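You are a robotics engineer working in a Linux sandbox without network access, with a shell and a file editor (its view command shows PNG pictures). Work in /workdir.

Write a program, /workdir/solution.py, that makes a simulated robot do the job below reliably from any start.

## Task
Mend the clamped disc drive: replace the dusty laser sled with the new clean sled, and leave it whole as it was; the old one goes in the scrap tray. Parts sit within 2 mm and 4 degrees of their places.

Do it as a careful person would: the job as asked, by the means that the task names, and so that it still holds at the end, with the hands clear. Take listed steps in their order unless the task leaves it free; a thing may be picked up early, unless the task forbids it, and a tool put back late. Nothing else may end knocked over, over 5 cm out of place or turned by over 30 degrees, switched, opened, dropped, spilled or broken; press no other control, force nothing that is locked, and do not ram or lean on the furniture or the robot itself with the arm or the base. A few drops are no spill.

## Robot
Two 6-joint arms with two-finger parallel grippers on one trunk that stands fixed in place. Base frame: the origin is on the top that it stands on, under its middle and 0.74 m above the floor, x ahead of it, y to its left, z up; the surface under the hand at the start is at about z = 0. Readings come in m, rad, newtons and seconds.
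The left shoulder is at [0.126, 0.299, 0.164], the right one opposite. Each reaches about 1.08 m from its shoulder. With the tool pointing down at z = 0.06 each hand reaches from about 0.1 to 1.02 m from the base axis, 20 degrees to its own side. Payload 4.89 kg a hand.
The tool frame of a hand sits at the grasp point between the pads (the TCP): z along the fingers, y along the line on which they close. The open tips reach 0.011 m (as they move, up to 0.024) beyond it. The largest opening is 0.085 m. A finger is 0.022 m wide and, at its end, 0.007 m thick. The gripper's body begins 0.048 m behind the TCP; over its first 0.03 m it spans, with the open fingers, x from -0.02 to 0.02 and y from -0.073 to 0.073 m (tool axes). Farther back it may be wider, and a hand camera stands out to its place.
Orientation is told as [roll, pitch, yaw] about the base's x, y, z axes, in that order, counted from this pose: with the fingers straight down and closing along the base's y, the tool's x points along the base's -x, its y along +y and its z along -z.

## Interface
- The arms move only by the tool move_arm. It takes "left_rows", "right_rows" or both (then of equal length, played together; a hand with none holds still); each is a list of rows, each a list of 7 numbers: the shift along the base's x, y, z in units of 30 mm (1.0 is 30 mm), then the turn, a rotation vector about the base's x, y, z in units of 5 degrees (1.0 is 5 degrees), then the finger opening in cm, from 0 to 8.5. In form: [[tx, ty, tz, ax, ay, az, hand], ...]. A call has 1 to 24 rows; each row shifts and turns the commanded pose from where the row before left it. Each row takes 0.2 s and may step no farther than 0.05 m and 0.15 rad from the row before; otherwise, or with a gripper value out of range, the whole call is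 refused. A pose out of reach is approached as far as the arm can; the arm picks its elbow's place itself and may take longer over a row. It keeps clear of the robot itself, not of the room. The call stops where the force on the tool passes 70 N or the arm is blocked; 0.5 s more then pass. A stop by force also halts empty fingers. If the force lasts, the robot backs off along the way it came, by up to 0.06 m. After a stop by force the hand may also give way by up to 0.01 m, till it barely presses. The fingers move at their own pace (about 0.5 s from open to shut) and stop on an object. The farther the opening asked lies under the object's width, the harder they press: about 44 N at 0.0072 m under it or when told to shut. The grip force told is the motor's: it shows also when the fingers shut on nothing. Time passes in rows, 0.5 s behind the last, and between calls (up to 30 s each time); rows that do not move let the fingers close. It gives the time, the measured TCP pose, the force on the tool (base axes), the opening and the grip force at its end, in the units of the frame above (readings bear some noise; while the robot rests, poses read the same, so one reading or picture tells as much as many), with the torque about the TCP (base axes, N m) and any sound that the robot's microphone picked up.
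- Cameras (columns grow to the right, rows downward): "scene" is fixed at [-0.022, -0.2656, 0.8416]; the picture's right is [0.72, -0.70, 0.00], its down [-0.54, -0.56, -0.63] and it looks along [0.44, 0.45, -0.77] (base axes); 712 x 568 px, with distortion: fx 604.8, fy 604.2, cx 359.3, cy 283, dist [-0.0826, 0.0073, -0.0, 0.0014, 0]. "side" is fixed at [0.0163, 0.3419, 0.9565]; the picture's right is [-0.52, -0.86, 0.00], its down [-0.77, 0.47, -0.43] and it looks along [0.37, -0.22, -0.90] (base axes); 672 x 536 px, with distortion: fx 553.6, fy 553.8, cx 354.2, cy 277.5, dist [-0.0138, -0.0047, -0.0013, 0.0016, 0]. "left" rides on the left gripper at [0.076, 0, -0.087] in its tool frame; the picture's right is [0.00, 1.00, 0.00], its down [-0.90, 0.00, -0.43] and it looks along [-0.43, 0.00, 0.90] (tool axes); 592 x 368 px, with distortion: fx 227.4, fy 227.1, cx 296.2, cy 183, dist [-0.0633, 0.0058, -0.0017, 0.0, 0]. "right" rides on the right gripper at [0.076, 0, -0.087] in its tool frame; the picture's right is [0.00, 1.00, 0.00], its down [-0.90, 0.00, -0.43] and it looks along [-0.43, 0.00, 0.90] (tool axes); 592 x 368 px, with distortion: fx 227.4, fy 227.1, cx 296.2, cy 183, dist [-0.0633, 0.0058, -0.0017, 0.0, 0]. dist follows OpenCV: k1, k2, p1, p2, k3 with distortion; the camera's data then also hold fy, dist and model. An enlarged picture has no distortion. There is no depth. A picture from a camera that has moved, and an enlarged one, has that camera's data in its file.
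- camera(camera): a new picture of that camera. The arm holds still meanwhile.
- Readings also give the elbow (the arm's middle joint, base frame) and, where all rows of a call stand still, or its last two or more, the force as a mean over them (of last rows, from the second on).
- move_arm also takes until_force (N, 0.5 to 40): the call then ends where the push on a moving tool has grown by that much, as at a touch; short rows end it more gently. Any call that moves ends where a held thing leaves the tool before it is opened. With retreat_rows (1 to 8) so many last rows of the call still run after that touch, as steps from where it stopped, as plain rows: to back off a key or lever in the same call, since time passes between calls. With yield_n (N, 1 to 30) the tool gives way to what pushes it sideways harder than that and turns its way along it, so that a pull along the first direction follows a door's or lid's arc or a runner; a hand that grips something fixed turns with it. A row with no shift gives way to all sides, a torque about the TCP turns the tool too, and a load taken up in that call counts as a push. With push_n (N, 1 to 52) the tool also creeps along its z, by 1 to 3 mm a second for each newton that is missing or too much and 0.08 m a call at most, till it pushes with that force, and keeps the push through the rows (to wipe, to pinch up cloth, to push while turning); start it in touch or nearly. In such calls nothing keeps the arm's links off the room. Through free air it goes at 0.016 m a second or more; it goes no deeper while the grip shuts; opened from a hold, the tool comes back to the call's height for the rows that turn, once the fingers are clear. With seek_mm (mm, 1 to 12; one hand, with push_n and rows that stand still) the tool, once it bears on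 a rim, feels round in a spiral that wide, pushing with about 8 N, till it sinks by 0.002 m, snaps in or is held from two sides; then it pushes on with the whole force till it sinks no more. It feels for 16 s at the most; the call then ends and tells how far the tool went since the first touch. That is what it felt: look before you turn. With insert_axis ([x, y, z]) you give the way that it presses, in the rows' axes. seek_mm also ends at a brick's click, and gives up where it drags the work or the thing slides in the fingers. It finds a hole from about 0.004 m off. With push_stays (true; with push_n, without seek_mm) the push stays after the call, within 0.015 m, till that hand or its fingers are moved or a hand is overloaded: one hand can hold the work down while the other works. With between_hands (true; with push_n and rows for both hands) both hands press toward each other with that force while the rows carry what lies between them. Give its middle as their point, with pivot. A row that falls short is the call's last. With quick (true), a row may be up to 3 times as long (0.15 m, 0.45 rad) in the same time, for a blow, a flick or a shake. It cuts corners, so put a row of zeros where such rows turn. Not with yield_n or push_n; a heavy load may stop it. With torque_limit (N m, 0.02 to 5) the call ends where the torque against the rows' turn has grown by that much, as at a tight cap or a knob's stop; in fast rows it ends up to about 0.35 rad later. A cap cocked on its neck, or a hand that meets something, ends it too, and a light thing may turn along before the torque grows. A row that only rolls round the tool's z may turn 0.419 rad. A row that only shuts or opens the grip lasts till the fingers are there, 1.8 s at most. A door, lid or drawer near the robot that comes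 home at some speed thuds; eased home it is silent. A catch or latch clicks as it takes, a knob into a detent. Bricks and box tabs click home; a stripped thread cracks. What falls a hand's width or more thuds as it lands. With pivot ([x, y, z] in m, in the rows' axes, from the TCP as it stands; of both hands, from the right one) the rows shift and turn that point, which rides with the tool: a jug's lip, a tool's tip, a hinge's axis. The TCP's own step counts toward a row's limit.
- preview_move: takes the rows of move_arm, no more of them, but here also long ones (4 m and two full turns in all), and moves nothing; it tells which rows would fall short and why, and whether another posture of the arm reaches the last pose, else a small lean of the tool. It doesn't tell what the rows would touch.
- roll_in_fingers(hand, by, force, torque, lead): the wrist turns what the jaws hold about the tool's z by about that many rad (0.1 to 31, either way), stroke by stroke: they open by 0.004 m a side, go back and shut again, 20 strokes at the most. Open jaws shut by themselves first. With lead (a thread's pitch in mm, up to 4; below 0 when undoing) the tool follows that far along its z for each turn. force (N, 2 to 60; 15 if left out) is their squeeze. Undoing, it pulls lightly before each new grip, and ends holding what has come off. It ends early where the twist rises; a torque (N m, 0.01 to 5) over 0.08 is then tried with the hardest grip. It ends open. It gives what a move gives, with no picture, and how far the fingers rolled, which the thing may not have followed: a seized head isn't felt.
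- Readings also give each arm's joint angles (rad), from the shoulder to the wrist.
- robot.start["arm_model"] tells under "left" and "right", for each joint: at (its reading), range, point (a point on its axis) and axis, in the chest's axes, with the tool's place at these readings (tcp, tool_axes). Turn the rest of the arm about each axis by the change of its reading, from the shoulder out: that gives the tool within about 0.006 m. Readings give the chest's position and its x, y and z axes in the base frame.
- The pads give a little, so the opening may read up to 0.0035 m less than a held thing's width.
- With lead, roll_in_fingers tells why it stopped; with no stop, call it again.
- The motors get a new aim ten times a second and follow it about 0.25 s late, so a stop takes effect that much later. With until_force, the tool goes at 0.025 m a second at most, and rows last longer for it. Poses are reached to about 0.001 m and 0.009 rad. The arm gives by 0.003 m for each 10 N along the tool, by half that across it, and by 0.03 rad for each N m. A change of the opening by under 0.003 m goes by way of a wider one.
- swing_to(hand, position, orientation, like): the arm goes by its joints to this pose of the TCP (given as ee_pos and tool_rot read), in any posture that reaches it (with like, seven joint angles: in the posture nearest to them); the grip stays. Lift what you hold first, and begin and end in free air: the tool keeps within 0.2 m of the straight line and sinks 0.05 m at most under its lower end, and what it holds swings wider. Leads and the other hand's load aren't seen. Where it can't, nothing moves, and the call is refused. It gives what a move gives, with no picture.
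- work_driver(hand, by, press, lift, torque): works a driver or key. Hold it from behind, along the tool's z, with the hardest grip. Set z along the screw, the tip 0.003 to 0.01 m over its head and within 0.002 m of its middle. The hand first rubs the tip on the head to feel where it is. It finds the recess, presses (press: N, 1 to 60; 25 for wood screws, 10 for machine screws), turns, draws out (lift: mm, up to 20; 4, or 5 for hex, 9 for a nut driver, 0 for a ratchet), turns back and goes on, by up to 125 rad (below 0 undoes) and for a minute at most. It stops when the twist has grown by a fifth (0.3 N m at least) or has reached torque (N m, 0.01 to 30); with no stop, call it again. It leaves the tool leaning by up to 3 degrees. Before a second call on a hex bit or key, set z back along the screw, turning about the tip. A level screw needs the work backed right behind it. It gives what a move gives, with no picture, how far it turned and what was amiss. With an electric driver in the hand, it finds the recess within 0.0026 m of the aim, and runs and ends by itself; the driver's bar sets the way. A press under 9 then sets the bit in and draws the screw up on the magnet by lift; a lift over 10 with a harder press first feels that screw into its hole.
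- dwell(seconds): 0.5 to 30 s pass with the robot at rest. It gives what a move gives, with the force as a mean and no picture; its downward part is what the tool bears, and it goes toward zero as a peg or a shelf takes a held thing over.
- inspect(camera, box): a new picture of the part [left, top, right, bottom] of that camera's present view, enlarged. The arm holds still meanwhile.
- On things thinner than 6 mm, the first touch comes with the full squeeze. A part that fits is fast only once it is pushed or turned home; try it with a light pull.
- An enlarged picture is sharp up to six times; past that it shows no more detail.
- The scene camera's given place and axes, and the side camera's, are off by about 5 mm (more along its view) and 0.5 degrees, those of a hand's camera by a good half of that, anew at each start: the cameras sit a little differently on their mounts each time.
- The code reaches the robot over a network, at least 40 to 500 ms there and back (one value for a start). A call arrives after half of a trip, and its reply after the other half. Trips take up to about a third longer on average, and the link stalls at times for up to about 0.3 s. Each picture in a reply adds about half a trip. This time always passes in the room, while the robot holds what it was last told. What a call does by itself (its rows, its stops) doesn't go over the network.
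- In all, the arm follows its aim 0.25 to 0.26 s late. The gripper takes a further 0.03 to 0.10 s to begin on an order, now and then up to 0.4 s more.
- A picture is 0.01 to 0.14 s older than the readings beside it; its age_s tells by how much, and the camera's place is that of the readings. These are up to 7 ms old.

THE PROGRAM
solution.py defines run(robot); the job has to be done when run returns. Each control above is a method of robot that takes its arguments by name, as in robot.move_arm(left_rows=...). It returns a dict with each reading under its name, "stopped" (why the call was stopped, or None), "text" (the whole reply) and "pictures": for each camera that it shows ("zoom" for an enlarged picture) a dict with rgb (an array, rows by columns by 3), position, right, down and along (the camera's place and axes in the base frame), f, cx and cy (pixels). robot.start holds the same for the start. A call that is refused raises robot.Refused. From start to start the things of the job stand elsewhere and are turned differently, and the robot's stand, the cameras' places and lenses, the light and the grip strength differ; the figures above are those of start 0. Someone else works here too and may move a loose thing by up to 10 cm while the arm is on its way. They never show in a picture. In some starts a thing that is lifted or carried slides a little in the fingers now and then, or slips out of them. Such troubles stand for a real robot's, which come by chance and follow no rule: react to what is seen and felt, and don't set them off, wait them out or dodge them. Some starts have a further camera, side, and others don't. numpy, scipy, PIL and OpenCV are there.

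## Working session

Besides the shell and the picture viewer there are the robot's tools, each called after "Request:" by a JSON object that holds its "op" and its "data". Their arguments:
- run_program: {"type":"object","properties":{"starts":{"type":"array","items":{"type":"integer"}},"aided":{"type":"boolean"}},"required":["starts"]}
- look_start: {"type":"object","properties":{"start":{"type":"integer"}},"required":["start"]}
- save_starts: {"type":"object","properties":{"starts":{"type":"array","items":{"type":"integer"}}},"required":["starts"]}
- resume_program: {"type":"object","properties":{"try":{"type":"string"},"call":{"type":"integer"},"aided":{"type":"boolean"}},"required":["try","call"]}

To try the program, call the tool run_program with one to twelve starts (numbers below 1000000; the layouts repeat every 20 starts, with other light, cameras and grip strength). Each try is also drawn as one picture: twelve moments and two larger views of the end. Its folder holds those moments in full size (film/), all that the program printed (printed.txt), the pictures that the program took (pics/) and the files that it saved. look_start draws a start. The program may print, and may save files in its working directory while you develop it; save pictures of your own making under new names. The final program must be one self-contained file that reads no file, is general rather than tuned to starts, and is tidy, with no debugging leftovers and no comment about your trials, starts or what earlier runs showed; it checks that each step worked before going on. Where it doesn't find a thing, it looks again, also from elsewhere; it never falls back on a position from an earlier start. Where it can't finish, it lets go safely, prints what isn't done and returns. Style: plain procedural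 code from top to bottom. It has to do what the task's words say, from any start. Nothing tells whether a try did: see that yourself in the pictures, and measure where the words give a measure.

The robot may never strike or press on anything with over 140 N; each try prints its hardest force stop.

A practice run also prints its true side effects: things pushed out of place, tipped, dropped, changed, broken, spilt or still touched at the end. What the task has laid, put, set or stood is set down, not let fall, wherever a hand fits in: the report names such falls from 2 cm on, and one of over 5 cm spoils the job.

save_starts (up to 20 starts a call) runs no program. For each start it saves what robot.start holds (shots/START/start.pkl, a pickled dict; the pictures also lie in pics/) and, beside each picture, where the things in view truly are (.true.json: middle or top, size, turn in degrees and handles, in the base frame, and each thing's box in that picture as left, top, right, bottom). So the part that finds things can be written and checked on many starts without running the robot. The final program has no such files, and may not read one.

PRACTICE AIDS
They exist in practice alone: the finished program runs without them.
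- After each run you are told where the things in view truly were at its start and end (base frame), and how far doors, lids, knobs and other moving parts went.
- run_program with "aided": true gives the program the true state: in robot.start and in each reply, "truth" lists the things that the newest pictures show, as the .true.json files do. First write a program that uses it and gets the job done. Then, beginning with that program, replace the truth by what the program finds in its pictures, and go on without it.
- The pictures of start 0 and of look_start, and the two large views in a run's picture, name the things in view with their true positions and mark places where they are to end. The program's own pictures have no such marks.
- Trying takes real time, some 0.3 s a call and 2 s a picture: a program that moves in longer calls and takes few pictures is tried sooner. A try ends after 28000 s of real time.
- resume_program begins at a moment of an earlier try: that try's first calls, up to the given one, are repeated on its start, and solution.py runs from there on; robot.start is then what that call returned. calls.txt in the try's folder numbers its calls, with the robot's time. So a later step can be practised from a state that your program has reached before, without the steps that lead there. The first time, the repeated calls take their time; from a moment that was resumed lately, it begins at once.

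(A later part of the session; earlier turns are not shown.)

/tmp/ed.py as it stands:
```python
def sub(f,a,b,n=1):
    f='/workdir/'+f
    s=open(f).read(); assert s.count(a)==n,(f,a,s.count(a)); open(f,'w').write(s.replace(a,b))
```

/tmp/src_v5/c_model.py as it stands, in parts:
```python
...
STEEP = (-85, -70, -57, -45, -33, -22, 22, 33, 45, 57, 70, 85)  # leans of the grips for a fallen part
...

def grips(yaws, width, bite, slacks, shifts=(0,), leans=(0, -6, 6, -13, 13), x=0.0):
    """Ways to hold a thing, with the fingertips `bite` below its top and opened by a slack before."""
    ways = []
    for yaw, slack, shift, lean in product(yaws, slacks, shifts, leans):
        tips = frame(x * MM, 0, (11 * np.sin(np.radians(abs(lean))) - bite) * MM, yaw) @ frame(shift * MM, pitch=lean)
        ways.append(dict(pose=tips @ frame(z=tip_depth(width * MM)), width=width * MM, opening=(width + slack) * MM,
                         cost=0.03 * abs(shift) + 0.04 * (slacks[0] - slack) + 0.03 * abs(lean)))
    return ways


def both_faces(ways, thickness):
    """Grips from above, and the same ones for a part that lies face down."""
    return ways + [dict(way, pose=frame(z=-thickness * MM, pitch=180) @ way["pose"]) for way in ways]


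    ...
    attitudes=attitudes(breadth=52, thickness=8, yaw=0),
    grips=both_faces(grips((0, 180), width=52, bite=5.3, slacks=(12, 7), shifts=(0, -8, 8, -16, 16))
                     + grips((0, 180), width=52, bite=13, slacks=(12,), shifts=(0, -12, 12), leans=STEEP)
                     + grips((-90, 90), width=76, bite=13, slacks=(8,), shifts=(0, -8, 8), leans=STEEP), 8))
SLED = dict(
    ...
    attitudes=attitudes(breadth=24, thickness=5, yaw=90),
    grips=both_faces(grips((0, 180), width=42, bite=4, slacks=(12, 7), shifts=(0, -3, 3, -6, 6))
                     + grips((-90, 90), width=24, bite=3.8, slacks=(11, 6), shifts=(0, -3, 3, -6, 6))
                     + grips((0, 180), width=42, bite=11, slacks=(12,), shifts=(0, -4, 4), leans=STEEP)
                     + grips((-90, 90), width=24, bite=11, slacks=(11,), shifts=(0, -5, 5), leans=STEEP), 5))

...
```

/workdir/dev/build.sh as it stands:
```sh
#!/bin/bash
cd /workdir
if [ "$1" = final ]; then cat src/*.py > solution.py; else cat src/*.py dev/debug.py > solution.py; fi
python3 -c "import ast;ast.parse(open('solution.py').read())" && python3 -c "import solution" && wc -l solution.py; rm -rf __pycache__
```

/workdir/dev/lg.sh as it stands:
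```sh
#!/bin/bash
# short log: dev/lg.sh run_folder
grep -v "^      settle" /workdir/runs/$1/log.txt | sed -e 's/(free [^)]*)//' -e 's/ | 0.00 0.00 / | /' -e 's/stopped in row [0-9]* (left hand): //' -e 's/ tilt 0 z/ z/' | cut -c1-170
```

```bash
cd /workdir; cp -r src /tmp/src_v6; python3 - <<'E'
exec(open('/tmp/ed.py').read())
sub('src/c_model.py','''    grips=both_faces(grips((0, 180), width=52, bite=5.3, slacks=(12, 7), shifts=(0, -8, 8, -16, 16))
                     + grips((0, 180), width=52, bite=13, slacks=(12,), shifts=(0, -12, 12), leans=STEEP)
                     + grips((-90, 90), width=76, bite=13, slacks=(8,), shifts=(0, -8, 8), leans=STEEP), 8))''',
'''    grips=both_faces(grips((0, 180), width=52, bite=5.3, slacks=(12, 7), shifts=(8, 16, 24))
                     + grips((-90, 90), width=76, bite=5.3, slacks=(8,), shifts=(8, 16), cost=1)
                     + grips((0, 180), width=52, bite=13, slacks=(12,), shifts=(12, 24), leans=STEEP)
                     + grips((-90, 90), width=76, bite=13, slacks=(8,), shifts=(8, 16), leans=STEEP), 8))''')
sub('src/c_model.py','''    grips=both_faces(grips((0, 180), width=42, bite=4, slacks=(12, 7), shifts=(0, -3, 3, -6, 6))
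                     + grips((-90, 90), width=24, bite=3.8, slacks=(11, 6), shifts=(0, -3, 3, -6, 6))
                     + grips((0, 180), width=42, bite=11, slacks=(12,), shifts=(0, -4, 4), leans=STEEP)
                     + grips((-90, 90), width=24, bite=11, slacks=(11,), shifts=(0, -5, 5), leans=STEEP), 5))''',
'''    grips=both_faces(grips((0, 180), width=42, bite=4, slacks=(12, 7), shifts=(3, 6, 10))
                     + grips((-90, 90), width=24, bite=3.8, slacks=(11, 6), shifts=(3, 6, 9, 12))
                     + grips((0, 180), width=42, bite=11, slacks=(12,), shifts=(4,), leans=STEEP)
                     + grips((-90, 90), width=24, bite=11, slacks=(11,), shifts=(5, 9), leans=STEEP), 5))''')
sub('src/c_model.py','''def grips(yaws, width, bite, slacks, shifts=(0,), leans=(0, -6, 6, -13, 13), x=0.0):
    """Ways to hold a thing, with the fingertips `bite` below its top and opened by a slack before."""
    ways = []
    for yaw, slack, shift, lean in product(yaws, slacks, shifts, leans):
''','''def grips(yaws, width, bite, slacks, shifts=(), leans=(0, -6, 6, -13, 13), x=0.0, cost=0.0):
    """Ways to hold a thing, with the fingertips `bite` below its top and opened by a slack before.

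    They take it in the middle, or shifted to either side of that.
    """
    ways = []
    for yaw, slack, shift, lean in product(yaws, slacks, (0, *shifts, *np.negative(shifts)), leans):
''')
sub('src/c_model.py','cost=0.03 * abs(shift) + 0.04','cost=cost + 0.03 * abs(shift) + 0.04')
E
sed -i "s/^DROP,MAXDROPS=.*/DROP,MAXDROPS={'clean sled':0.15,'dusty sled':0.15,'deck plate':0.55,'lid':0.4},6/" dev/debug.py; dev/build.sh; rm -f runs/0{0,1}*/*.pkl runs/02[0-2]*/*.pkl; df -h /workdir | tail -1
```

```text
1151 solution.py
/dev/vda        252G  4.2G   77G   6% /
```

Request:
{"op": "run_program", "data": {"starts": [9,2,5,10,13,15], "aided": true}}

```text
start 9: the program ran to its end; ended at 1018 s after 688 calls; force stops 0; side effects: none; picture: runs/025_start9/film.png
truly, at the start (base frame, m): clean sled middle [0.342, -0.141, 0.006], turned -80.0 degrees; taped drive lid middle [0.356, 0.222, 0.043], turned -90.0 degrees; drv scrap top [0.32, 0.395, 0.004], turned -90.0 degrees; leaflet middle [0.603, 0.057, 0.133], turned -85.0 degrees; scrap tray middle [0.32, 0.395, 0.013], turned -90.0 degrees
truly, at the end (base frame, m): clean sled middle [0.319, 0.222, 0.028], turned -90.0 degrees; deck plate middle [0.335, 0.221, 0.029], turned -89.0 degrees; taped drive lid middle [0.356, 0.222, 0.043], turned -90.0 degrees; dusty laser sled middle [0.324, 0.389, 0.007], turned 77.0 degrees; drv scrap top [0.32, 0.395, 0.004], turned -90.0 degrees; scrap tray middle [0.32, 0.395, 0.013], turned -90.0 degrees; fan motor middle [0.44, -0.494, 0.041], turned -90.0 degrees; heater coil middle [0.43, -0.595, 0.031], turned -90.0 degrees; lint filter middle [0.325, -0.56, 0.041], turned -90.0 degrees; intake grille middle [0.325, -0.51, 0.041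], turned -90.0 degrees; nozzle grille middle [0.315, -0.61, 0.03], turned -90.0 degrees; leaflet middle [0.623, -0.83, 0.133], turned -90.0 degrees
dusty sled: it slipped out of the fingers
dusty sled: it slipped out of the fingers
clean sled: it slipped out of the fingers
lid: it slipped out of the fingers
0.3/0.1 0.6/0.2 0.8/0.3 0.2/0.1 MENDED
END t 1018.0 calls 688 pics 164 cpu 224

start 2: the program ran to its end; ended at 999 s after 828 calls; force stops 0; side effects: none; picture: runs/025_start2/film.png
truly, at the start (base frame, m): clean sled middle [0.337, -0.106, 0.006], turned -92.0 degrees; taped drive lid middle [0.356, 0.222, 0.043], turned -90.0 degrees; drv scrap top [0.32, 0.395, 0.004], turned -90.0 degrees; leaflet middle [0.624, 0.122, 0.133], turned -91.0 degrees; scrap tray middle [0.32, 0.395, 0.013], turned -90.0 degrees
truly, at the end (base frame, m): clean sled middle [0.318, 0.222, 0.028], turned -90.0 degrees; deck plate middle [0.335, 0.222, 0.029], turned -90.0 degrees; taped drive lid middle [0.356, 0.222, 0.043], turned -90.0 degrees; dusty laser sled middle [0.32, 0.394, 0.007], turned -180.0 degrees; drv scrap top [0.32, 0.395, 0.004], turned -90.0 degrees; scrap tray middle [0.32, 0.395, 0.013], turned -90.0 degrees; fan motor middle [0.44, -0.494, 0.041], turned -90.0 degrees; heater coil middle [0.43, -0.595, 0.031], turned -90.0 degrees; lint filter middle [0.325, -0.56, 0.041], turned -90.0 degrees; intake grille middle [0.325, -0.51, 0.041], turned -90.0 degrees; nozzle grille middle [0.315, -0.61, 0.03], turned -90.0 degrees; leaflet middle [0.624, -0.83, 0.133], turned -90.0 degrees
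deck plate: it slipped out of the fingers
deck plate: it slipped out of the fingers
deck plate: it slipped out of the fingers
deck plate: it slipped out of the fingers
deck plate: it slipped out of the fingers
deck plate: it slipped out of the fingers
0.5/0.2 0.5/0.3 1.1/0.1 0.6/0.2 0.5/0.0 0.5/0.1 MENDED
END t 999.2 calls 828 pics 137 cpu 144

start 5: the program ran to its end; ended at 846 s after 561 calls; force stops 0; side effects: none; picture: runs/025_start5/film.png
truly, at the start (base frame, m): clean sled middle [0.316, -0.042, 0.006], turned -71.0 degrees; taped drive lid middle [0.356, 0.322, 0.043], turned -90.0 degrees; drv scrap top [0.32, 0.495, 0.004], turned -90.0 degrees; leaflet middle [0.625, 0.215, 0.133], turned -90.0 degrees; scrap tray middle [0.32, 0.495, 0.013], turned -90.0 degrees
truly, at the end (base frame, m): clean sled middle [0.319, 0.321, 0.028], turned -90.0 degrees; taped drive lid middle [0.356, 0.322, 0.043], turned -90.0 degrees; dusty laser sled middle [0.32, 0.494, 0.007], turned -90.0 degrees; drv scrap top [0.32, 0.495, 0.004], turned -90.0 degrees; scrap tray middle [0.32, 0.495, 0.013], turned -90.0 degrees; heater coil middle [0.43, -0.495, 0.031], turned -90.0 degrees; lint filter middle [0.325, -0.46, 0.041], turned -90.0 degrees; fan motor middle [0.44, -0.394, 0.041], turned -90.0 degrees; nozzle grille middle [0.315, -0.51, 0.03], turned -90.0 degrees; leaflet middle [0.623, -0.73, 0.133], turned -90.0 degrees; intake grille middle [0.325, -0.41, 0.041], turned -90.0 degrees
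lid: it slipped out of the fingers
lid: it slipped out of the fingers
lid: it slipped out of the fingers
0.8/0.2 1.0/0.0 0.9/0.0 0.3/0.0 MENDED
END t 845.5 calls 561 pics 98 cpu 60

start 10: the program ran to its end; ended at 1277 s after 784 calls; force stops 0; side effects: none; picture: runs/025_start10/film.png
truly, at the start (base frame, m): clean sled middle [0.356, -0.18, 0.006], turned -87.0 degrees; taped drive lid middle [0.356, 0.172, 0.043], turned -90.0 degrees; drv scrap top [0.32, 0.345, 0.004], turned -90.0 degrees; leaflet middle [0.599, 0.042, 0.133], turned -83.0 degrees
truly, at the end (base frame, m): clean sled middle [0.319, 0.172, 0.028], turned -89.0 degrees; deck plate middle [0.335, 0.171, 0.029], turned -90.0 degrees; taped drive lid middle [0.356, 0.172, 0.043], turned -90.0 degrees; dusty laser sled middle [0.319, 0.345, 0.007], turned -89.0 degrees; drv scrap top [0.32, 0.345, 0.004], turned -90.0 degrees; scrap tray middle [0.32, 0.345, 0.013], turned -90.0 degrees; fan motor middle [0.44, -0.544, 0.041], turned -90.0 degrees; heater coil middle [0.43, -0.645, 0.031], turned -90.0 degrees; intake grille middle [0.325, -0.56, 0.041], turned -90.0 degrees; lint filter middle [0.325, -0.61, 0.041], turned -90.0 degrees; nozzle grille middle [0.315, -0.66, 0.03], turned -90.0 degrees; leaflet middle [0.623, -0.88, 0.133], turned -90.0 degrees
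lid: it slipped out of the fingers
lid: it is no longer where it was
lid: it slipped out of the fingers
lid: it slipped out of the fingers
clean sled: it slipped out of the fingers
clean sled: it slipped out of the fingers
deck plate: it slipped out of the fingers
deck plate: it slipped out of the fingers
0.5/0.5 0.3/0.5 1.0/0.3 0.1/0.0 MENDED
END t 1277.1 calls 784 pics 141 cpu 145

start 13: the program ran to its end; ended at 1487 s after 890 calls; force stops 0; side effects: none; picture: runs/025_start13/film.png
truly, at the start (base frame, m): clean sled middle [0.305, -0.141, 0.006], turned -85.0 degrees; taped drive lid middle [0.356, 0.222, 0.043], turned -90.0 degrees; drv scrap top [0.32, 0.395, 0.004], turned -90.0 degrees; leaflet middle [0.622, 0.112, 0.133], turned -88.0 degrees; scrap tray middle [0.32, 0.395, 0.013], turned -90.0 degrees
truly, at the end (base frame, m): clean sled middle [0.319, 0.222, 0.028], turned -90.0 degrees; deck plate middle [0.335, 0.221, 0.029], turned -90.0 degrees; taped drive lid middle [0.356, 0.222, 0.043], turned -90.0 degrees; dusty laser sled middle [0.319, 0.395, 0.007], turned -90.0 degrees; drv scrap top [0.318, 0.395, 0.004], turned -90.0 degrees; scrap tray middle [0.318, 0.395, 0.013], turned -90.0 degrees; fan motor middle [0.44, -0.494, 0.041], turned -90.0 degrees; heater coil middle [0.43, -0.595, 0.031], turned -90.0 degrees; lint filter middle [0.325, -0.56, 0.041], turned -90.0 degrees; intake grille middle [0.325, -0.51, 0.041], turned -90.0 degrees; nozzle grille middle [0.315, -0.61, 0.03], turned -90.0 degrees; leaflet middle [0.623, -0.83, 0.133], turned -90.0 degrees
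lid: it slipped out of the fingers
deck plate: it slipped out of the fingers
deck plate: it slipped out of the fingers
deck plate: it slipped out of the fingers
deck plate: it slipped out of the fingers
deck plate: it slipped out of the fingers
0.8/0.2 0.5/0.1 1.0/0.2 0.7/0.2 0.3/0.1 MENDED
END t 1487.2 calls 890 pics 144 cpu 159

start 15: the program ran to its end; ended at 941 s after 723 calls; force stops 0; side effects: none; picture: runs/025_start15/film.png
truly, at the start (base frame, m): clean sled middle [0.348, -0.146, 0.006], turned -104.0 degrees; taped drive lid middle [0.356, 0.172, 0.043], turned -90.0 degrees; drv scrap top [0.32, 0.345, 0.004], turned -90.0 degrees; leaflet middle [0.596, 0.074, 0.133], turned -82.0 degrees; scrap tray middle [0.32, 0.345, 0.013], turned -90.0 degrees
truly, at the end (base frame, m): deck plate middle [0.335, 0.172, 0.029], turned -89.0 degrees; taped drive lid middle [0.356, 0.172, 0.043], turned -90.0 degrees; dusty laser sled middle [0.32, 0.345, 0.007], turned -90.0 degrees; drv scrap top [0.32, 0.345, 0.004], turned -90.0 degrees; scrap tray middle [0.32, 0.345, 0.013], turned -90.0 degrees; fan motor middle [0.44, -0.544, 0.041], turned -90.0 degrees; heater coil middle [0.43, -0.645, 0.031], turned -90.0 degrees; intake grille middle [0.325, -0.56, 0.041], turned -90.0 degrees; lint filter middle [0.325, -0.61, 0.041], turned -90.0 degrees; nozzle grille middle [0.315, -0.66, 0.03], turned -90.0 degrees; leaflet middle [0.624, -0.88, 0.133], turned -90.0 degrees; leaflet middle [0.603, 0.067, 0.133], turned -83.0 degrees
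clean sled: it slipped out of the fingers
deck plate: it slipped out of the fingers
deck plate: it slipped out of the fingers
deck plate: it slipped out of the fingers
clean sled: it slipped out of the fingers
clean sled: it slipped out of the fingers
clean sled: it slipped out of the fingers
0.6/0.1 0.2/0.2 0.1/0.1 MENDED
END t 941.0 calls 723 pics 121 cpu 161
```

```bash
cd /workdir; dev/lg.sh 025_start15 | grep -v "in hand\|^      q" | head -150
```

```text
  sight lid p2 356.65 174.56 28.49 | 0.13 0.07 0.19 q 1.00
  measure lid p4 356.02 174.62 31.09 | 0.17  q 1.00 0.99 J0.99 J0.98   TRUE [0.356, 0.172] yaw 0.0 z [0.031, 0.054]
CAL 355.47 172.84 35.08 | -0.10  mount -0.41 0.64 -3.98 | -0.14 -0.36 0.10 q 1.00 0.97 0.98 1.00 0.98 0.95 0.98 J0.98   TRUE [0.356, 0.172] yaw 0.0 z [0.031, 0.054]
  sight scrap tray p13 320.49 343.32 24.39 | 5.38 -0.18 -0.24 q 0.93 0.93
  measure scrap tray p15 319.88 345.91 24.21 | -0.10  q 1.00 1.00 1.00 J1.00 J1.00   TRUE [0.32, 0.345] yaw 0.0 z [0.0, 0.025]
  sight bar mat p17 464.38 372.11 2.43 | -0.24 0.31 -0.25 q 1.00 0.53
  measure bar mat p19 464.85 371.99 1.56 | -0.24  q 1.00 0.53 1.00 J1.00 J1.00 
  sight block mat p22 None q 0.37 0.33 0.32 0.36
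  sight block mat p24 382.84 -179.39 2.49 | 0.15 0.05 -0.14 q 0.88 0.54
  measure block mat p26 383.21 -178.96 1.61 | -0.16  q 0.55 1.00 1.00 J1.00 J1.00 
  sight clean sled p28 348.44 -145.01 7.65 | -2.86 -0.14 -14.24 q 1.00
  measure clean sled p30 348.60 -145.17 7.66 | -14.09  q 1.00 1.00 J1.00 J1.00   TRUE [0.348, -0.146] yaw -14.0 z [0.003, 0.009]
  measure clean sled p32 348.89 -145.20 7.11 | -14.03  q 1.00 1.00 J0.79 J0.82   TRUE [0.348, -0.146] yaw -14.0 z [0.003, 0.009]
PLAN clean sled t 64.9 #62 pv 2 hand  0.00 0.00 -14.03 ->  0.00 0.00 -0.16 54 to 299.52 -138.73 16.91 | -0.16
    #74 [0.3489, -0.1452, 0.0231] F [0.1, -0.2, 1.0] gap 0.0543 [] TOUCH
  picked p33 gap 0.042 lacking -0.6 q 1.00
    #82 [0.2987, -0.1378, 0.0914] F [-0.3, -0.1, 0.7] gap 0.0327 [] TEST DROP
clean sled: it slipped out of the fingers
  measure clean sled p35 358.88 -139.43 7.49 | -5.64  q 1.00 1.00 J1.00 J1.00   TRUE [0.359, -0.14] yaw -6.0 z [0.003, 0.009]
PLAN clean sled t 105.3 #91 pv 2 hand  0.00 0.00 -5.64 ->  0.00 0.00 -0.16 54 to 299.52 -138.73 16.91 | -0.16
    #103 [0.3591, -0.1399, 0.0233] F [-0.5, 0.6, 0.4] gap 0.0542 [] TOUCH
  picked p36 gap 0.0415 lacking -0.4 q 1.00
    #119 [0.2997, -0.1389, 0.0357] F [0.4, 0.4, 0.1] gap 0.0415 [] TOUCH
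  set down True miss -0.35 0.15 0.88 | -0.00 0.05 -0.09
  measure clean sled p40 299.90 -138.91 17.39 | -0.15  q 1.00 1.00 J1.00 J1.00   TRUE [0.3, -0.14] yaw 0.0 z [0.013, 0.019]
  measure lid p42 355.44 173.15 34.88 | -0.10  q 0.99 0.99 J0.99 J0.99   TRUE [0.356, 0.172] yaw 0.0 z [0.031, 0.054]
PLAN lid t 160.2 #134 pv 2 hand  0.00 0.00 89.90 ->  0.00 0.00 89.84 22 to 419.91 -179.06 16.51 | -0.16
    #144 [0.3585, 0.1735, 0.0608] F [-0.1, -0.3, 0.9] gap 0.0221 [] TOUCH
    #150 [0.3588, 0.173, 0.0704] F [-0.4, 0.5, -0.7] gap 0.0029 ['heard: pop'] 
  picked p43 gap 0.0029 lacking 0.0 q 0.91
    #175 [0.4238, -0.177, 0.0507] F [0.3, -0.4, 0.1] gap 0.0029 [] TOUCH
  set down True miss -0.14 -0.30 1.02 | -0.05 -0.27 0.06
  measure lid p47 420.23 -178.17 16.72 | -0.09  q 0.98 0.99 J0.96 J0.93   TRUE [0.42, -0.179] yaw 0.0 z [0.013, 0.036]
  measure deck plate p49 334.99 173.00 31.83 | -0.45  q 1.00 1.00 J0.96 J0.97   TRUE [0.335, 0.172] yaw 0.0 z [0.025, 0.033]
PLAN deck plate t 223.3 #190 pv 2 hand  0.00 0.00 -0.45 ->  0.00 0.00 -0.24 64 to 465.20 335.79 17.76 | -0.24
  picked p50 gap 0.052 lacking -0.0 q 1.00
    #207 [0.4085, 0.2634, 0.0746] F [0.1, 0.5, -0.3] gap 0.0433 [] TEST DROP
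deck plate: it slipped out of the fingers
  measure deck plate p52 335.55 171.78 31.53 | 2.65  q 1.00 1.00 J1.00 J1.00   TRUE [0.336, 0.171] yaw 3.0 z [0.025, 0.033]
PLAN deck plate t 256.2 #216 pv 2 hand  0.00 0.00 2.65 ->  0.00 0.00 -0.24 64 to 465.20 335.79 17.76 | -0.24
    #227 [0.3361, 0.1728, 0.043] F [-0.2, 0.1, -0.7] gap 0.0643 [] TOUCH
  picked p53 gap 0.0522 lacking 0.0 q 1.00
    #235 [0.4073, 0.264, 0.0737] F [-0.4, -0.1, 0.3] gap 0.0432 [] TEST DROP
deck plate: it slipped out of the fingers
  measure deck plate p55 334.30 167.88 35.01 | 6.68 -0.38 -2.29  q 1.00 1.00 J1.00   TRUE [0.334, 0.167] yaw -2.0 tilt 7 z [0.025, 0.04]
PLAN deck plate t 292.3 #244 pv 2 hand  6.68 -0.38 -2.29 ->  0.00 0.00 -0.24 59 to 465.20 335.79 17.76 | -0.24
    #258 [0.3346, 0.1652, 0.0483] F [0.0, 0.0, 0.2] gap 0.0593 [] TOUCH
  picked p56 gap 0.0518 lacking -0.4 q 1.00
    #267 [0.4642, 0.3366, 0.085] F [0.4, 0.1, -0.6] gap 0.0432 [] TEST DROP
deck plate: it slipped out of the fingers
  measure deck plate p57 FAILED  q    TRUE [0.383, 0.285] yaw 180.0 tilt 136 z [0.0, 0.042]
  sight deck plate p58 None q 
  sight deck plate p59 None q 
  sight deck plate p60 None q 
  fallen deck plate p65 382.70 289.36 16.47 | -135.43 0.30 0.45 T135   TRUE [0.383, 0.285] yaw 180.0 tilt 136 z [0.0, 0.042] 
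PLAN deck plate t 367.0 #290 pv 2 hand  0.31 12.43 90.51 ->  -0.00 -33.00 89.76 84 to 465.21 339.79 35.76 | -90.00 0.00 -0.24
    #300 [0.3832, 0.2944, 0.0364] F [0.2, 0.7, -0.5] gap 0.0851 [] TOUCH
    #310 [0.3831, 0.2957, 0.0405] F [1.8, 1.8, 3.9] gap 0.076 [] 
  picked p66 gap 0.076 lacking -1.1 q 0.98
    #328 [0.4655, 0.3271, 0.0577] F [0.2, -0.1, 0.1] gap 0.076 [] TOUCH
  set down True miss 0.35 -1.41 -0.17 | -0.23 0.08 0.29
  fallen deck plate p71 465.39 338.19 35.65 | -89.86 -0.00 -0.73 T89   TRUE [0.466, 0.333] yaw 178.0 tilt 90 z [0.011, 0.063] 
PLAN deck plate t 450.9 #347 pv 2 hand  -0.00 56.86 89.27 ->  0.00 -33.00 89.76 84 to 465.20 335.79 17.76 | -0.24
  picked p72 gap 0.076 lacking 0.0 q 0.95
    #371 [0.4655, 0.3273, 0.0334] F [-0.7, 0.0, 0.6] gap 0.076 [] the force on the tool changed by as much as was asked; the comma
    #386 [0.4654, 0.3289, 0.0257] F [0.9, -0.4, 0.8] gap 0.076 [] TOUCH
  set down True miss -0.08 -0.21 3.38 | 0.14
  measure deck plate p74 466.23 335.49 15.97 | -0.44  q 1.00 1.00 J0.87 J0.88   TRUE [0.465, 0.334] yaw 0.0 z [0.011, 0.019]
  measure dusty sled p76 318.90 173.22 29.86 | 0.17  q 1.00 1.00 J0.82 J0.85   TRUE [0.319, 0.172] yaw 0.0 z [0.025, 0.031]
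  measure scrap tray p78 319.80 345.80 24.28 | -0.01  q 1.00 1.00 1.00 J1.00 J1.00   TRUE [0.32, 0.345] yaw 0.0 z [0.0, 0.025]
PLAN dusty sled t 545.3 #412 pv 2 hand  0.00 0.00 0.17 ->  0.00 0.00 0.00 54 to 319.80 345.80 9.08 | 0.00
    #425 [0.3191, 0.1734, 0.0455] F [0.7, -0.5, 0.7] gap 0.0543 [] TOUCH
  picked p79 gap 0.0419 lacking -0.2 q 1.00
    #442 [0.3199, 0.3457, 0.027] F [0.8, -0.3, 0.1] gap 0.0419 [] TOUCH
  set down True miss 0.03 -0.14 0.00 | 0.31 0.10 0.12
  measure dusty sled p83 320.20 346.20 8.57 | 0.36  q 1.00 1.00 J1.00 J1.00   TRUE [0.32, 0.345] yaw 0.0 z [0.004, 0.01]
  measure scrap tray p85 319.92 345.55 23.93 | -0.01  q 1.00 1.00 1.00 J1.00 J1.00   TRUE [0.32, 0.345] yaw 0.0 z [0.0, 0.025]
  measure clean sled p87 299.65 -138.98 17.56 | -0.21  q 1.00 1.00 J0.77 J0.77   TRUE [0.3, -0.14] yaw 0.0 z [0.013, 0.019]
PLAN clean sled t 623.0 #461 pv 2 hand  0.00 0.00 -0.21 ->  0.00 0.00 -0.10 54 to 318.97 172.90 29.88 | -0.10
  picked p88 gap 0.0419 lacking 0.0 q 1.00
    #491 [0.3126, 0.0758, 0.0706] F [1.0, 1.4, -0.1] gap 0.0328 [] TEST DROP
clean sled: it slipped out of the fingers
  measure clean sled p90 305.66 -35.00 4.68 | -0.34  q 1.00 1.00 J1.00 J1.00   TRUE [0.306, -0.036] yaw 0.0 z [0.0, 0.006]
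PLAN clean sled t 672.1 #500 pv 2 hand  0.00 0.00 -0.34 ->  0.00 0.00 -0.10 54 to 318.97 172.90 29.88 | -0.10
    #510 [0.3053, -0.0357, 0.0202] F [-0.2, -0.8, 0.5] gap 0.0543 [] TOUCH
  picked p91 gap 0.042 lacking -0.1 q 1.00
    #524 [0.3128, 0.0806, 0.0721] F [0.4, 0.6, 0.0] gap 0.0331 [] TEST DROP
clean sled: it slipped out of the fingers
  measure clean sled p93 305.22 -19.40 4.39 | -6.53  q 1.00 1.00 J0.89 J0.91   TRUE [0.305, -0.02] yaw -6.0 z [0.0, 0.006]
PLAN clean sled t 715.6 #533 pv 2 hand  0.00 0.00 -6.53 ->  0.00 0.00 -0.10 54 to 318.97 172.90 29.88 | -0.10
    #546 [0.3044, -0.0198, 0.0203] F [0.0, -0.4, 1.5] gap 0.0544 [] TOUCH
  picked p94 gap 0.042 lacking -0.5 q 1.00
    #556 [0.3214, 0.1714, 0.0576] F [-0.3, 0.1, 0.0] gap 0.031 [] the held thing left the tool; the commanded pose is now the measu
clean sled: it slipped out of the fingers
  measure clean sled p97 319.32 171.75 28.99 | 0.20  q 0.97 1.00 J0.98 J1.00   TRUE [0.319, 0.171] yaw 0.0 z [0.025, 0.031]
PLAN clean sled t 758.8 #565 pv 2 hand  0.00 0.00 0.20 ->  0.00 0.00 -0.10 54 to 318.97 172.90 29.88 | -0.10
    #578 [0.3199, 0.1714, 0.0453] F [0.3, 0.5, -0.2] gap 0.0541 [] TOUCH
  picked p98 gap 0.0421 lacking -0.9 q 0.98
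    #595 [0.3202, 0.1729, 0.0493] F [0.0, 0.0, -0.1] gap 0.0421 [] TOUCH
  set down True miss 0.19 0.31 0.18 | 0.27 -0.11 -0.04
  measure clean sled p102 319.15 173.45 29.64 | -0.20  q 1.00 1.00 J0.96 J0.98   TRUE [0.319, 0.173] yaw 0.0 z [0.025, 0.031]
The clean sled sits 0.6 mm and 0.1 degrees from its place.
  measure deck plate p104 465.35 335.19 18.03 | -0.58  q 1.00 1.00 J1.00 J1.00   TRUE [0.465, 0.334] yaw 0.0 z [0.011, 0.019]
PLAN deck plate t 813.4 #610 pv 2 hand  0.00 0.00 -0.58 ->  0.00 0.00 -0.10 64 to 334.97 172.87 31.98 | -0.10
  picked p105 gap 0.0518 lacking 0.0 q 0.95
    #646 [0.335, 0.1722, 0.0479] F [-0.1, 0.4, 1.3] gap 0.0518 [] TOUCH
  set down True miss -0.01 0.15 0.45 | 0.13 -0.02 0.26
  measure deck plate p109 335.07 173.08 32.02 | 0.09  q 1.00 1.00 J1.00 J1.00   TRUE [0.335, 0.172] yaw 1.0 z [0.025, 0.033]
  window p110 True 0.15 0.62 0.00 | -0.05 q 1.00   TRUE [0.319, 0.173] yaw 0.0 z [0.025, 0.031]
The deck plate sits 0.2 mm and 0.2 degrees from its place.
  measure lid p112 419.59 -178.11 17.04 | -0.17  q 0.98 0.98 J0.75 J0.72   TRUE [0.42, -0.179] yaw 0.0 z [0.013, 0.036]
PLAN lid t 872.9 #663 pv 2 hand  0.00 0.00 89.83 ->  0.00 0.00 89.90 22 to 355.47 172.84 35.08 | -0.10
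  picked p113 gap 0.003 lacking 0.0 q 0.98
    #699 [0.3598, 0.174, 0.0662] F [0.6, 0.8, -1.0] gap 0.003 [] TOUCH
    #704 [0.3599, 0.1733, 0.0636] F [-3.2, -0.7, 7.8] gap 0.003 [] 
    #705 [0.3598, 0.1735, 0.0636] F [-0.8, -1.7, 6.8] gap 0.003 [] 
    #706 [0.3592, 0.1732, 0.0626] F [-6.3, -5.9, 8.6] gap 0.003 ['heard: snap'] 
  set down True miss -0.36 -1.06 0.08 | -0.51 0.12 -0.15
  measure lid p117 355.47 172.89 34.99 | -0.22  q 1.00 0.99 J0.99 J0.99   TRUE [0.356, 0.172] yaw 0.0 z [0.031, 0.054]
The lid sits 0.1 mm and 0.1 degrees from its place.
  measure dusty sled p119 320.23 345.99 8.24 | 0.39  q 1.00 1.00 J1.00 J1.00   TRUE [0.32, 0.345] yaw 0.0 z [0.004, 0.01]
  measure scrap tray p121 319.92 345.57 24.05 | 179.99  q 1.00 1.00 1.00 J1.00 J1.00   TRUE [0.32, 0.345] yaw 0.0 z [0.0, 0.025]
The drive is mended, and the dusty sled lies in the scrap tray.
```

View /workdir/runs/025_start15/film.png

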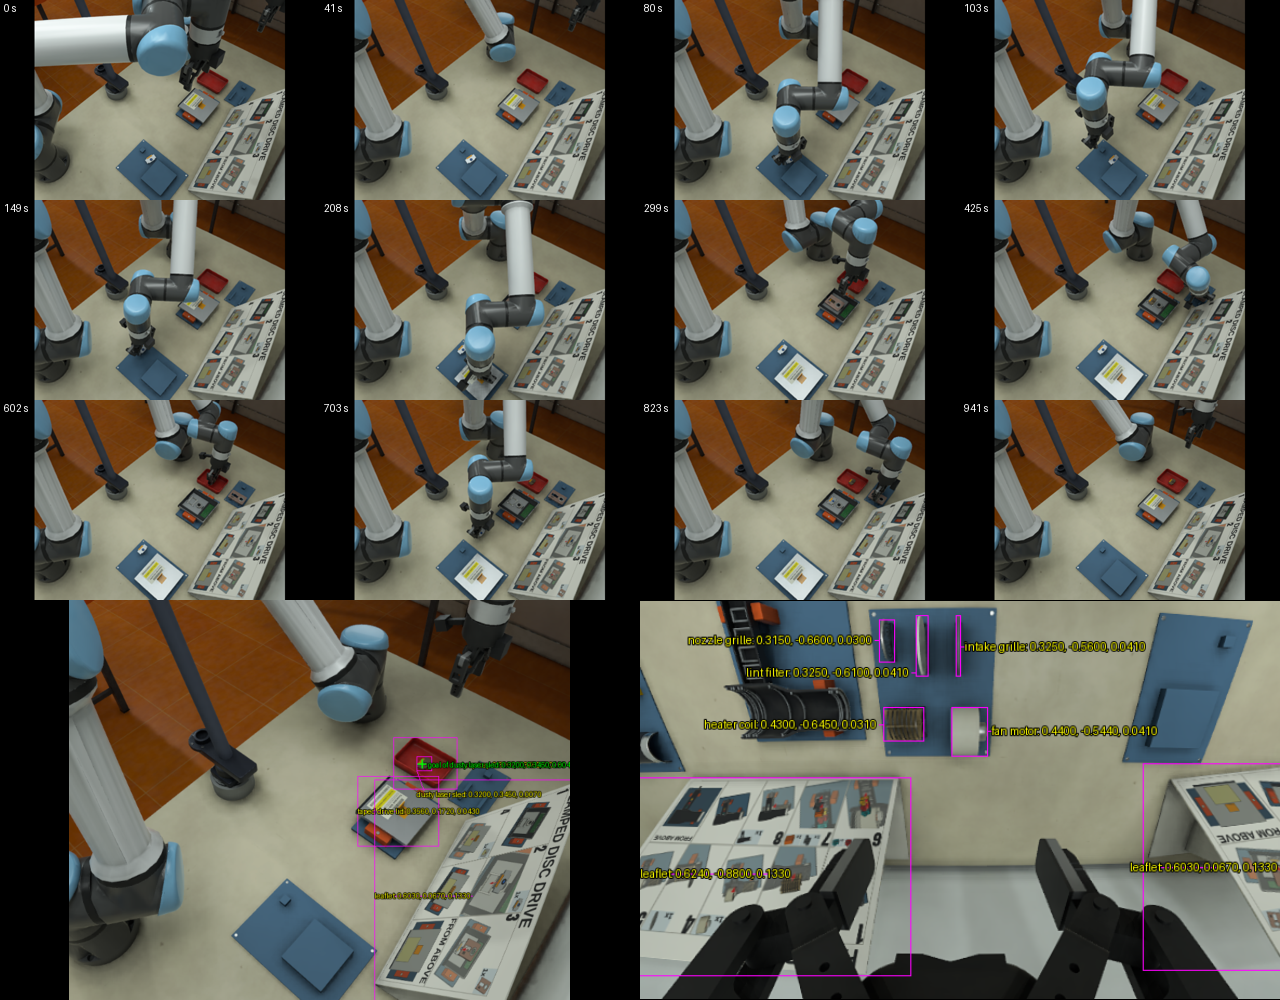

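```bash
cd /workdir; ls runs/025_start15/film; python3 - <<'E'
import cv2,glob,numpy as np
fs=sorted(glob.glob('runs/025_start15/film/*.png')); ims=[cv2.imread(f) for f in fs]; print(ims[0].shape)
h,w=ims[0].shape[:2]
ref=cv2.cvtColor(ims[1],6)[int(h*.62):int(h*.9),int(w*.72):int(w*.95)].astype(np.float32)
for f,i in zip(fs,ims):
    g=cv2.cvtColor(i,6)[int(h*.62):int(h*.9),int(w*.72):int(w*.95)].astype(np.float32)
    print(f,np.round(cv2.phaseCorrelate(ref,g)[0],2))
cv2.imwrite('/tmp/m.png',np.vstack([np.hstack(ims[6:8]),np.hstack(ims[8:10])]))
E
sed -n 335,392p runs/025_start15/calls.txt | cut -c1-200
```

```text
00_0s.png
01_41s.png
02_80s.png
03_103s.png
04_149s.png
05_208s.png
06_299s.png
07_425s.png
08_602s.png
09_703s.png
10_823s.png
11_941s.png
(400, 640, 3)
runs/025_start15/film/00_0s.png [-0.01 -0.  ]
runs/025_start15/film/01_41s.png [0. 0.]
runs/025_start15/film/02_80s.png [0.   0.01]
runs/025_start15/film/03_103s.png [0.   0.01]
runs/025_start15/film/04_149s.png [-0.01  0.01]
runs/025_start15/film/05_208s.png [-0.    0.01]
runs/025_start15/film/06_299s.png [-0.    0.01]
runs/025_start15/film/07_425s.png [0.08 0.16]
runs/025_start15/film/08_602s.png [-0.42 -0.54]
runs/025_start15/film/09_703s.png [-0.42 -0.53]
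runs/025_start15/film/10_823s.png [-0.48 -0.53]
runs/025_start15/film/11_941s.png [-0.45 -0.49]
335 439.4 s move_arm
336 440.8 s move_arm
337 440.9 s inspect
338 444.1 s move_arm
339 444.2 s inspect
340 446.2 s move_arm
341 446.2 s inspect
342 449.4 s move_arm
343 449.5 s inspect
344 450.9 s move_arm
345 451.0 s inspect
346 465.6 s preview_move
347 465.6 s preview_move
348 468.0 s move_arm
349 470.6 s move_arm
350 470.6 s inspect
351 472.9 s move_arm
352 473.8 s move_arm
353 475.6 s move_arm
354 476.6 s move_arm
355 477.6 s move_arm
356 478.5 s move_arm
357 479.5 s move_arm
358 480.5 s move_arm
359 481.5 s move_arm
360 482.4 s move_arm
361 483.4 s move_arm
362 484.5 s move_arm
363 486.3 s move_arm
364 487.2 s move_arm
365 488.2 s move_arm
366 489.4 s move_arm
367 490.4 s move_arm
368 491.9 s move_arm
369 493.5 s move_arm
370 496.6 s move_arm
371 500.7 s move_arm
372 502.7 s move_arm
373 503.6 s move_arm
374 504.6 s move_arm
375 508.7 s move_arm
376 510.1 s move_arm
377 511.0 s move_arm
378 512.1 s move_arm
379 513.0 s move_arm
380 514.0 s move_arm
381 515.0 s move_arm
382 516.0 s move_arm
383 516.9 s move_arm
384 518.0 s move_arm
385 518.9 s move_arm
386 520.3 s move_arm
387 521.2 s move_arm
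388 522.2 s move_arm
389 523.2 s move_arm
390 524.2 s move_arm
391 525.2 s move_arm
392 526.1 s move_arm
```

View /tmp/m.png

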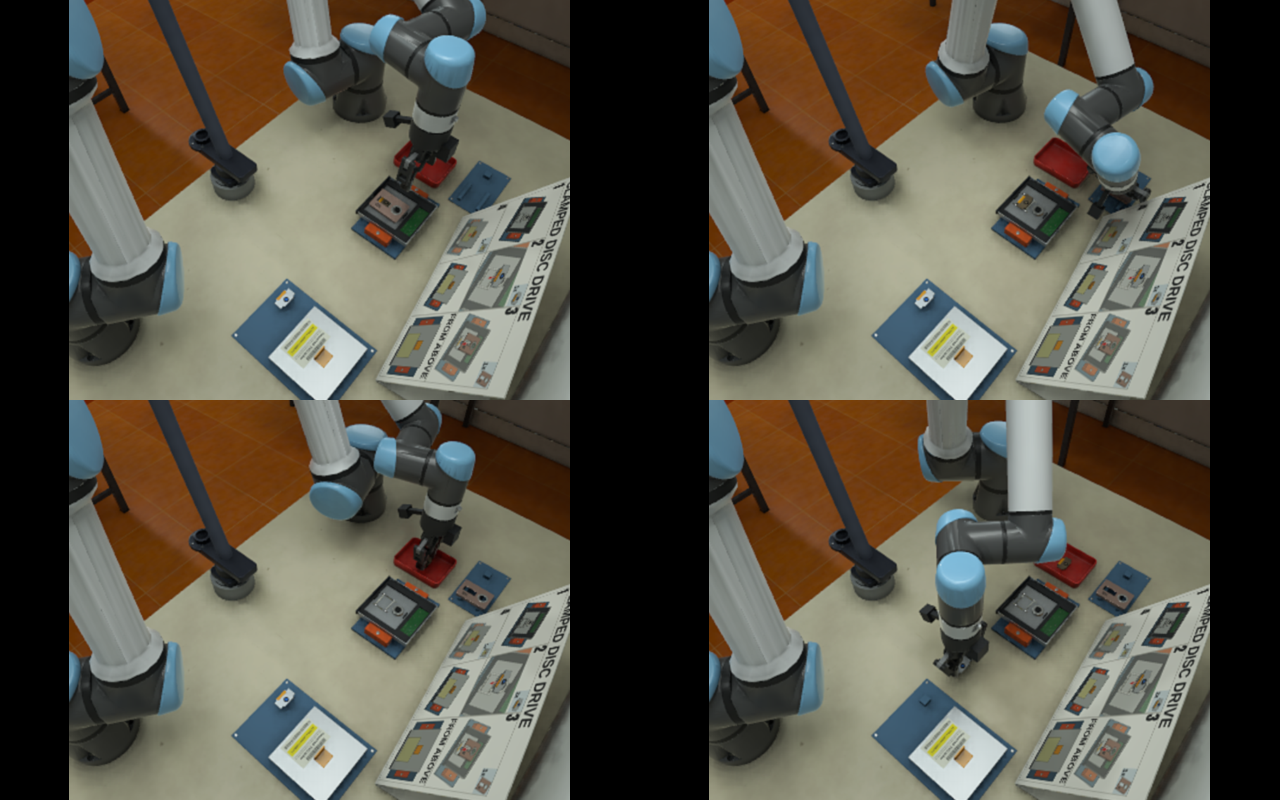

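```bash
cd /workdir; dev/build.sh final; awk 'length>120{print FILENAME": "FNR": "length}' src/*.py; python3 -m pyflakes solution.py 2>&1 | head; python3 - <<'E'
import ast,re,collections
s=open('/workdir/solution.py').read(); t=ast.parse(s)
names=[n.name for n in t.body if isinstance(n,(ast.FunctionDef,ast.ClassDef))]+[x.id for n in t.body if isinstance(n,ast.Assign) for tg in n.targets for x in ast.walk(tg) if isinstance(x,ast.Name) and isinstance(x.ctx,ast.Store)]
use=collections.Counter(x.id for x in ast.walk(t) if isinstance(x,ast.Name) and isinstance(x.ctx,ast.Load))
print([n for n in names if use[n]==0])
print(sorted(collections.Counter(re.findall(r'state\["(\w+)"\]',s)).items()))
print([n.name for n in t.body if isinstance(n,ast.FunctionDef) and not ast.get_docstring(n)])
print(re.findall(r'\n{4,}',s))
E
```

```text
1071 solution.py
src/c_model.py: 41: 121
src/c_model.py: 49: 121
python3.13: No module named pyflakes
['run']
[('borne', 3), ('bracket', 3), ('failed', 4), ('force', 2), ('gap', 4), ('hand', 28), ('hang', 2), ('heard', 3), ('held', 9), ('lag', 2), ('latched', 4), ('lens', 1), ('mount', 3), ('opening', 4), ('poses', 32), ('robot', 6), ('shoulder', 1), ('table', 10), ('width', 8)]
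['raised', 'levelled', 'carry', 'yaw_of', 'tilt_of', 'turn_of', 'box', 'circle', 'moved', 'radius_of', 'eye', 'sample', 'hand_pose', 'slipped', 'set_fingers', 'park_right_arm', 'all_but', 'mend', 'run']
[]
```

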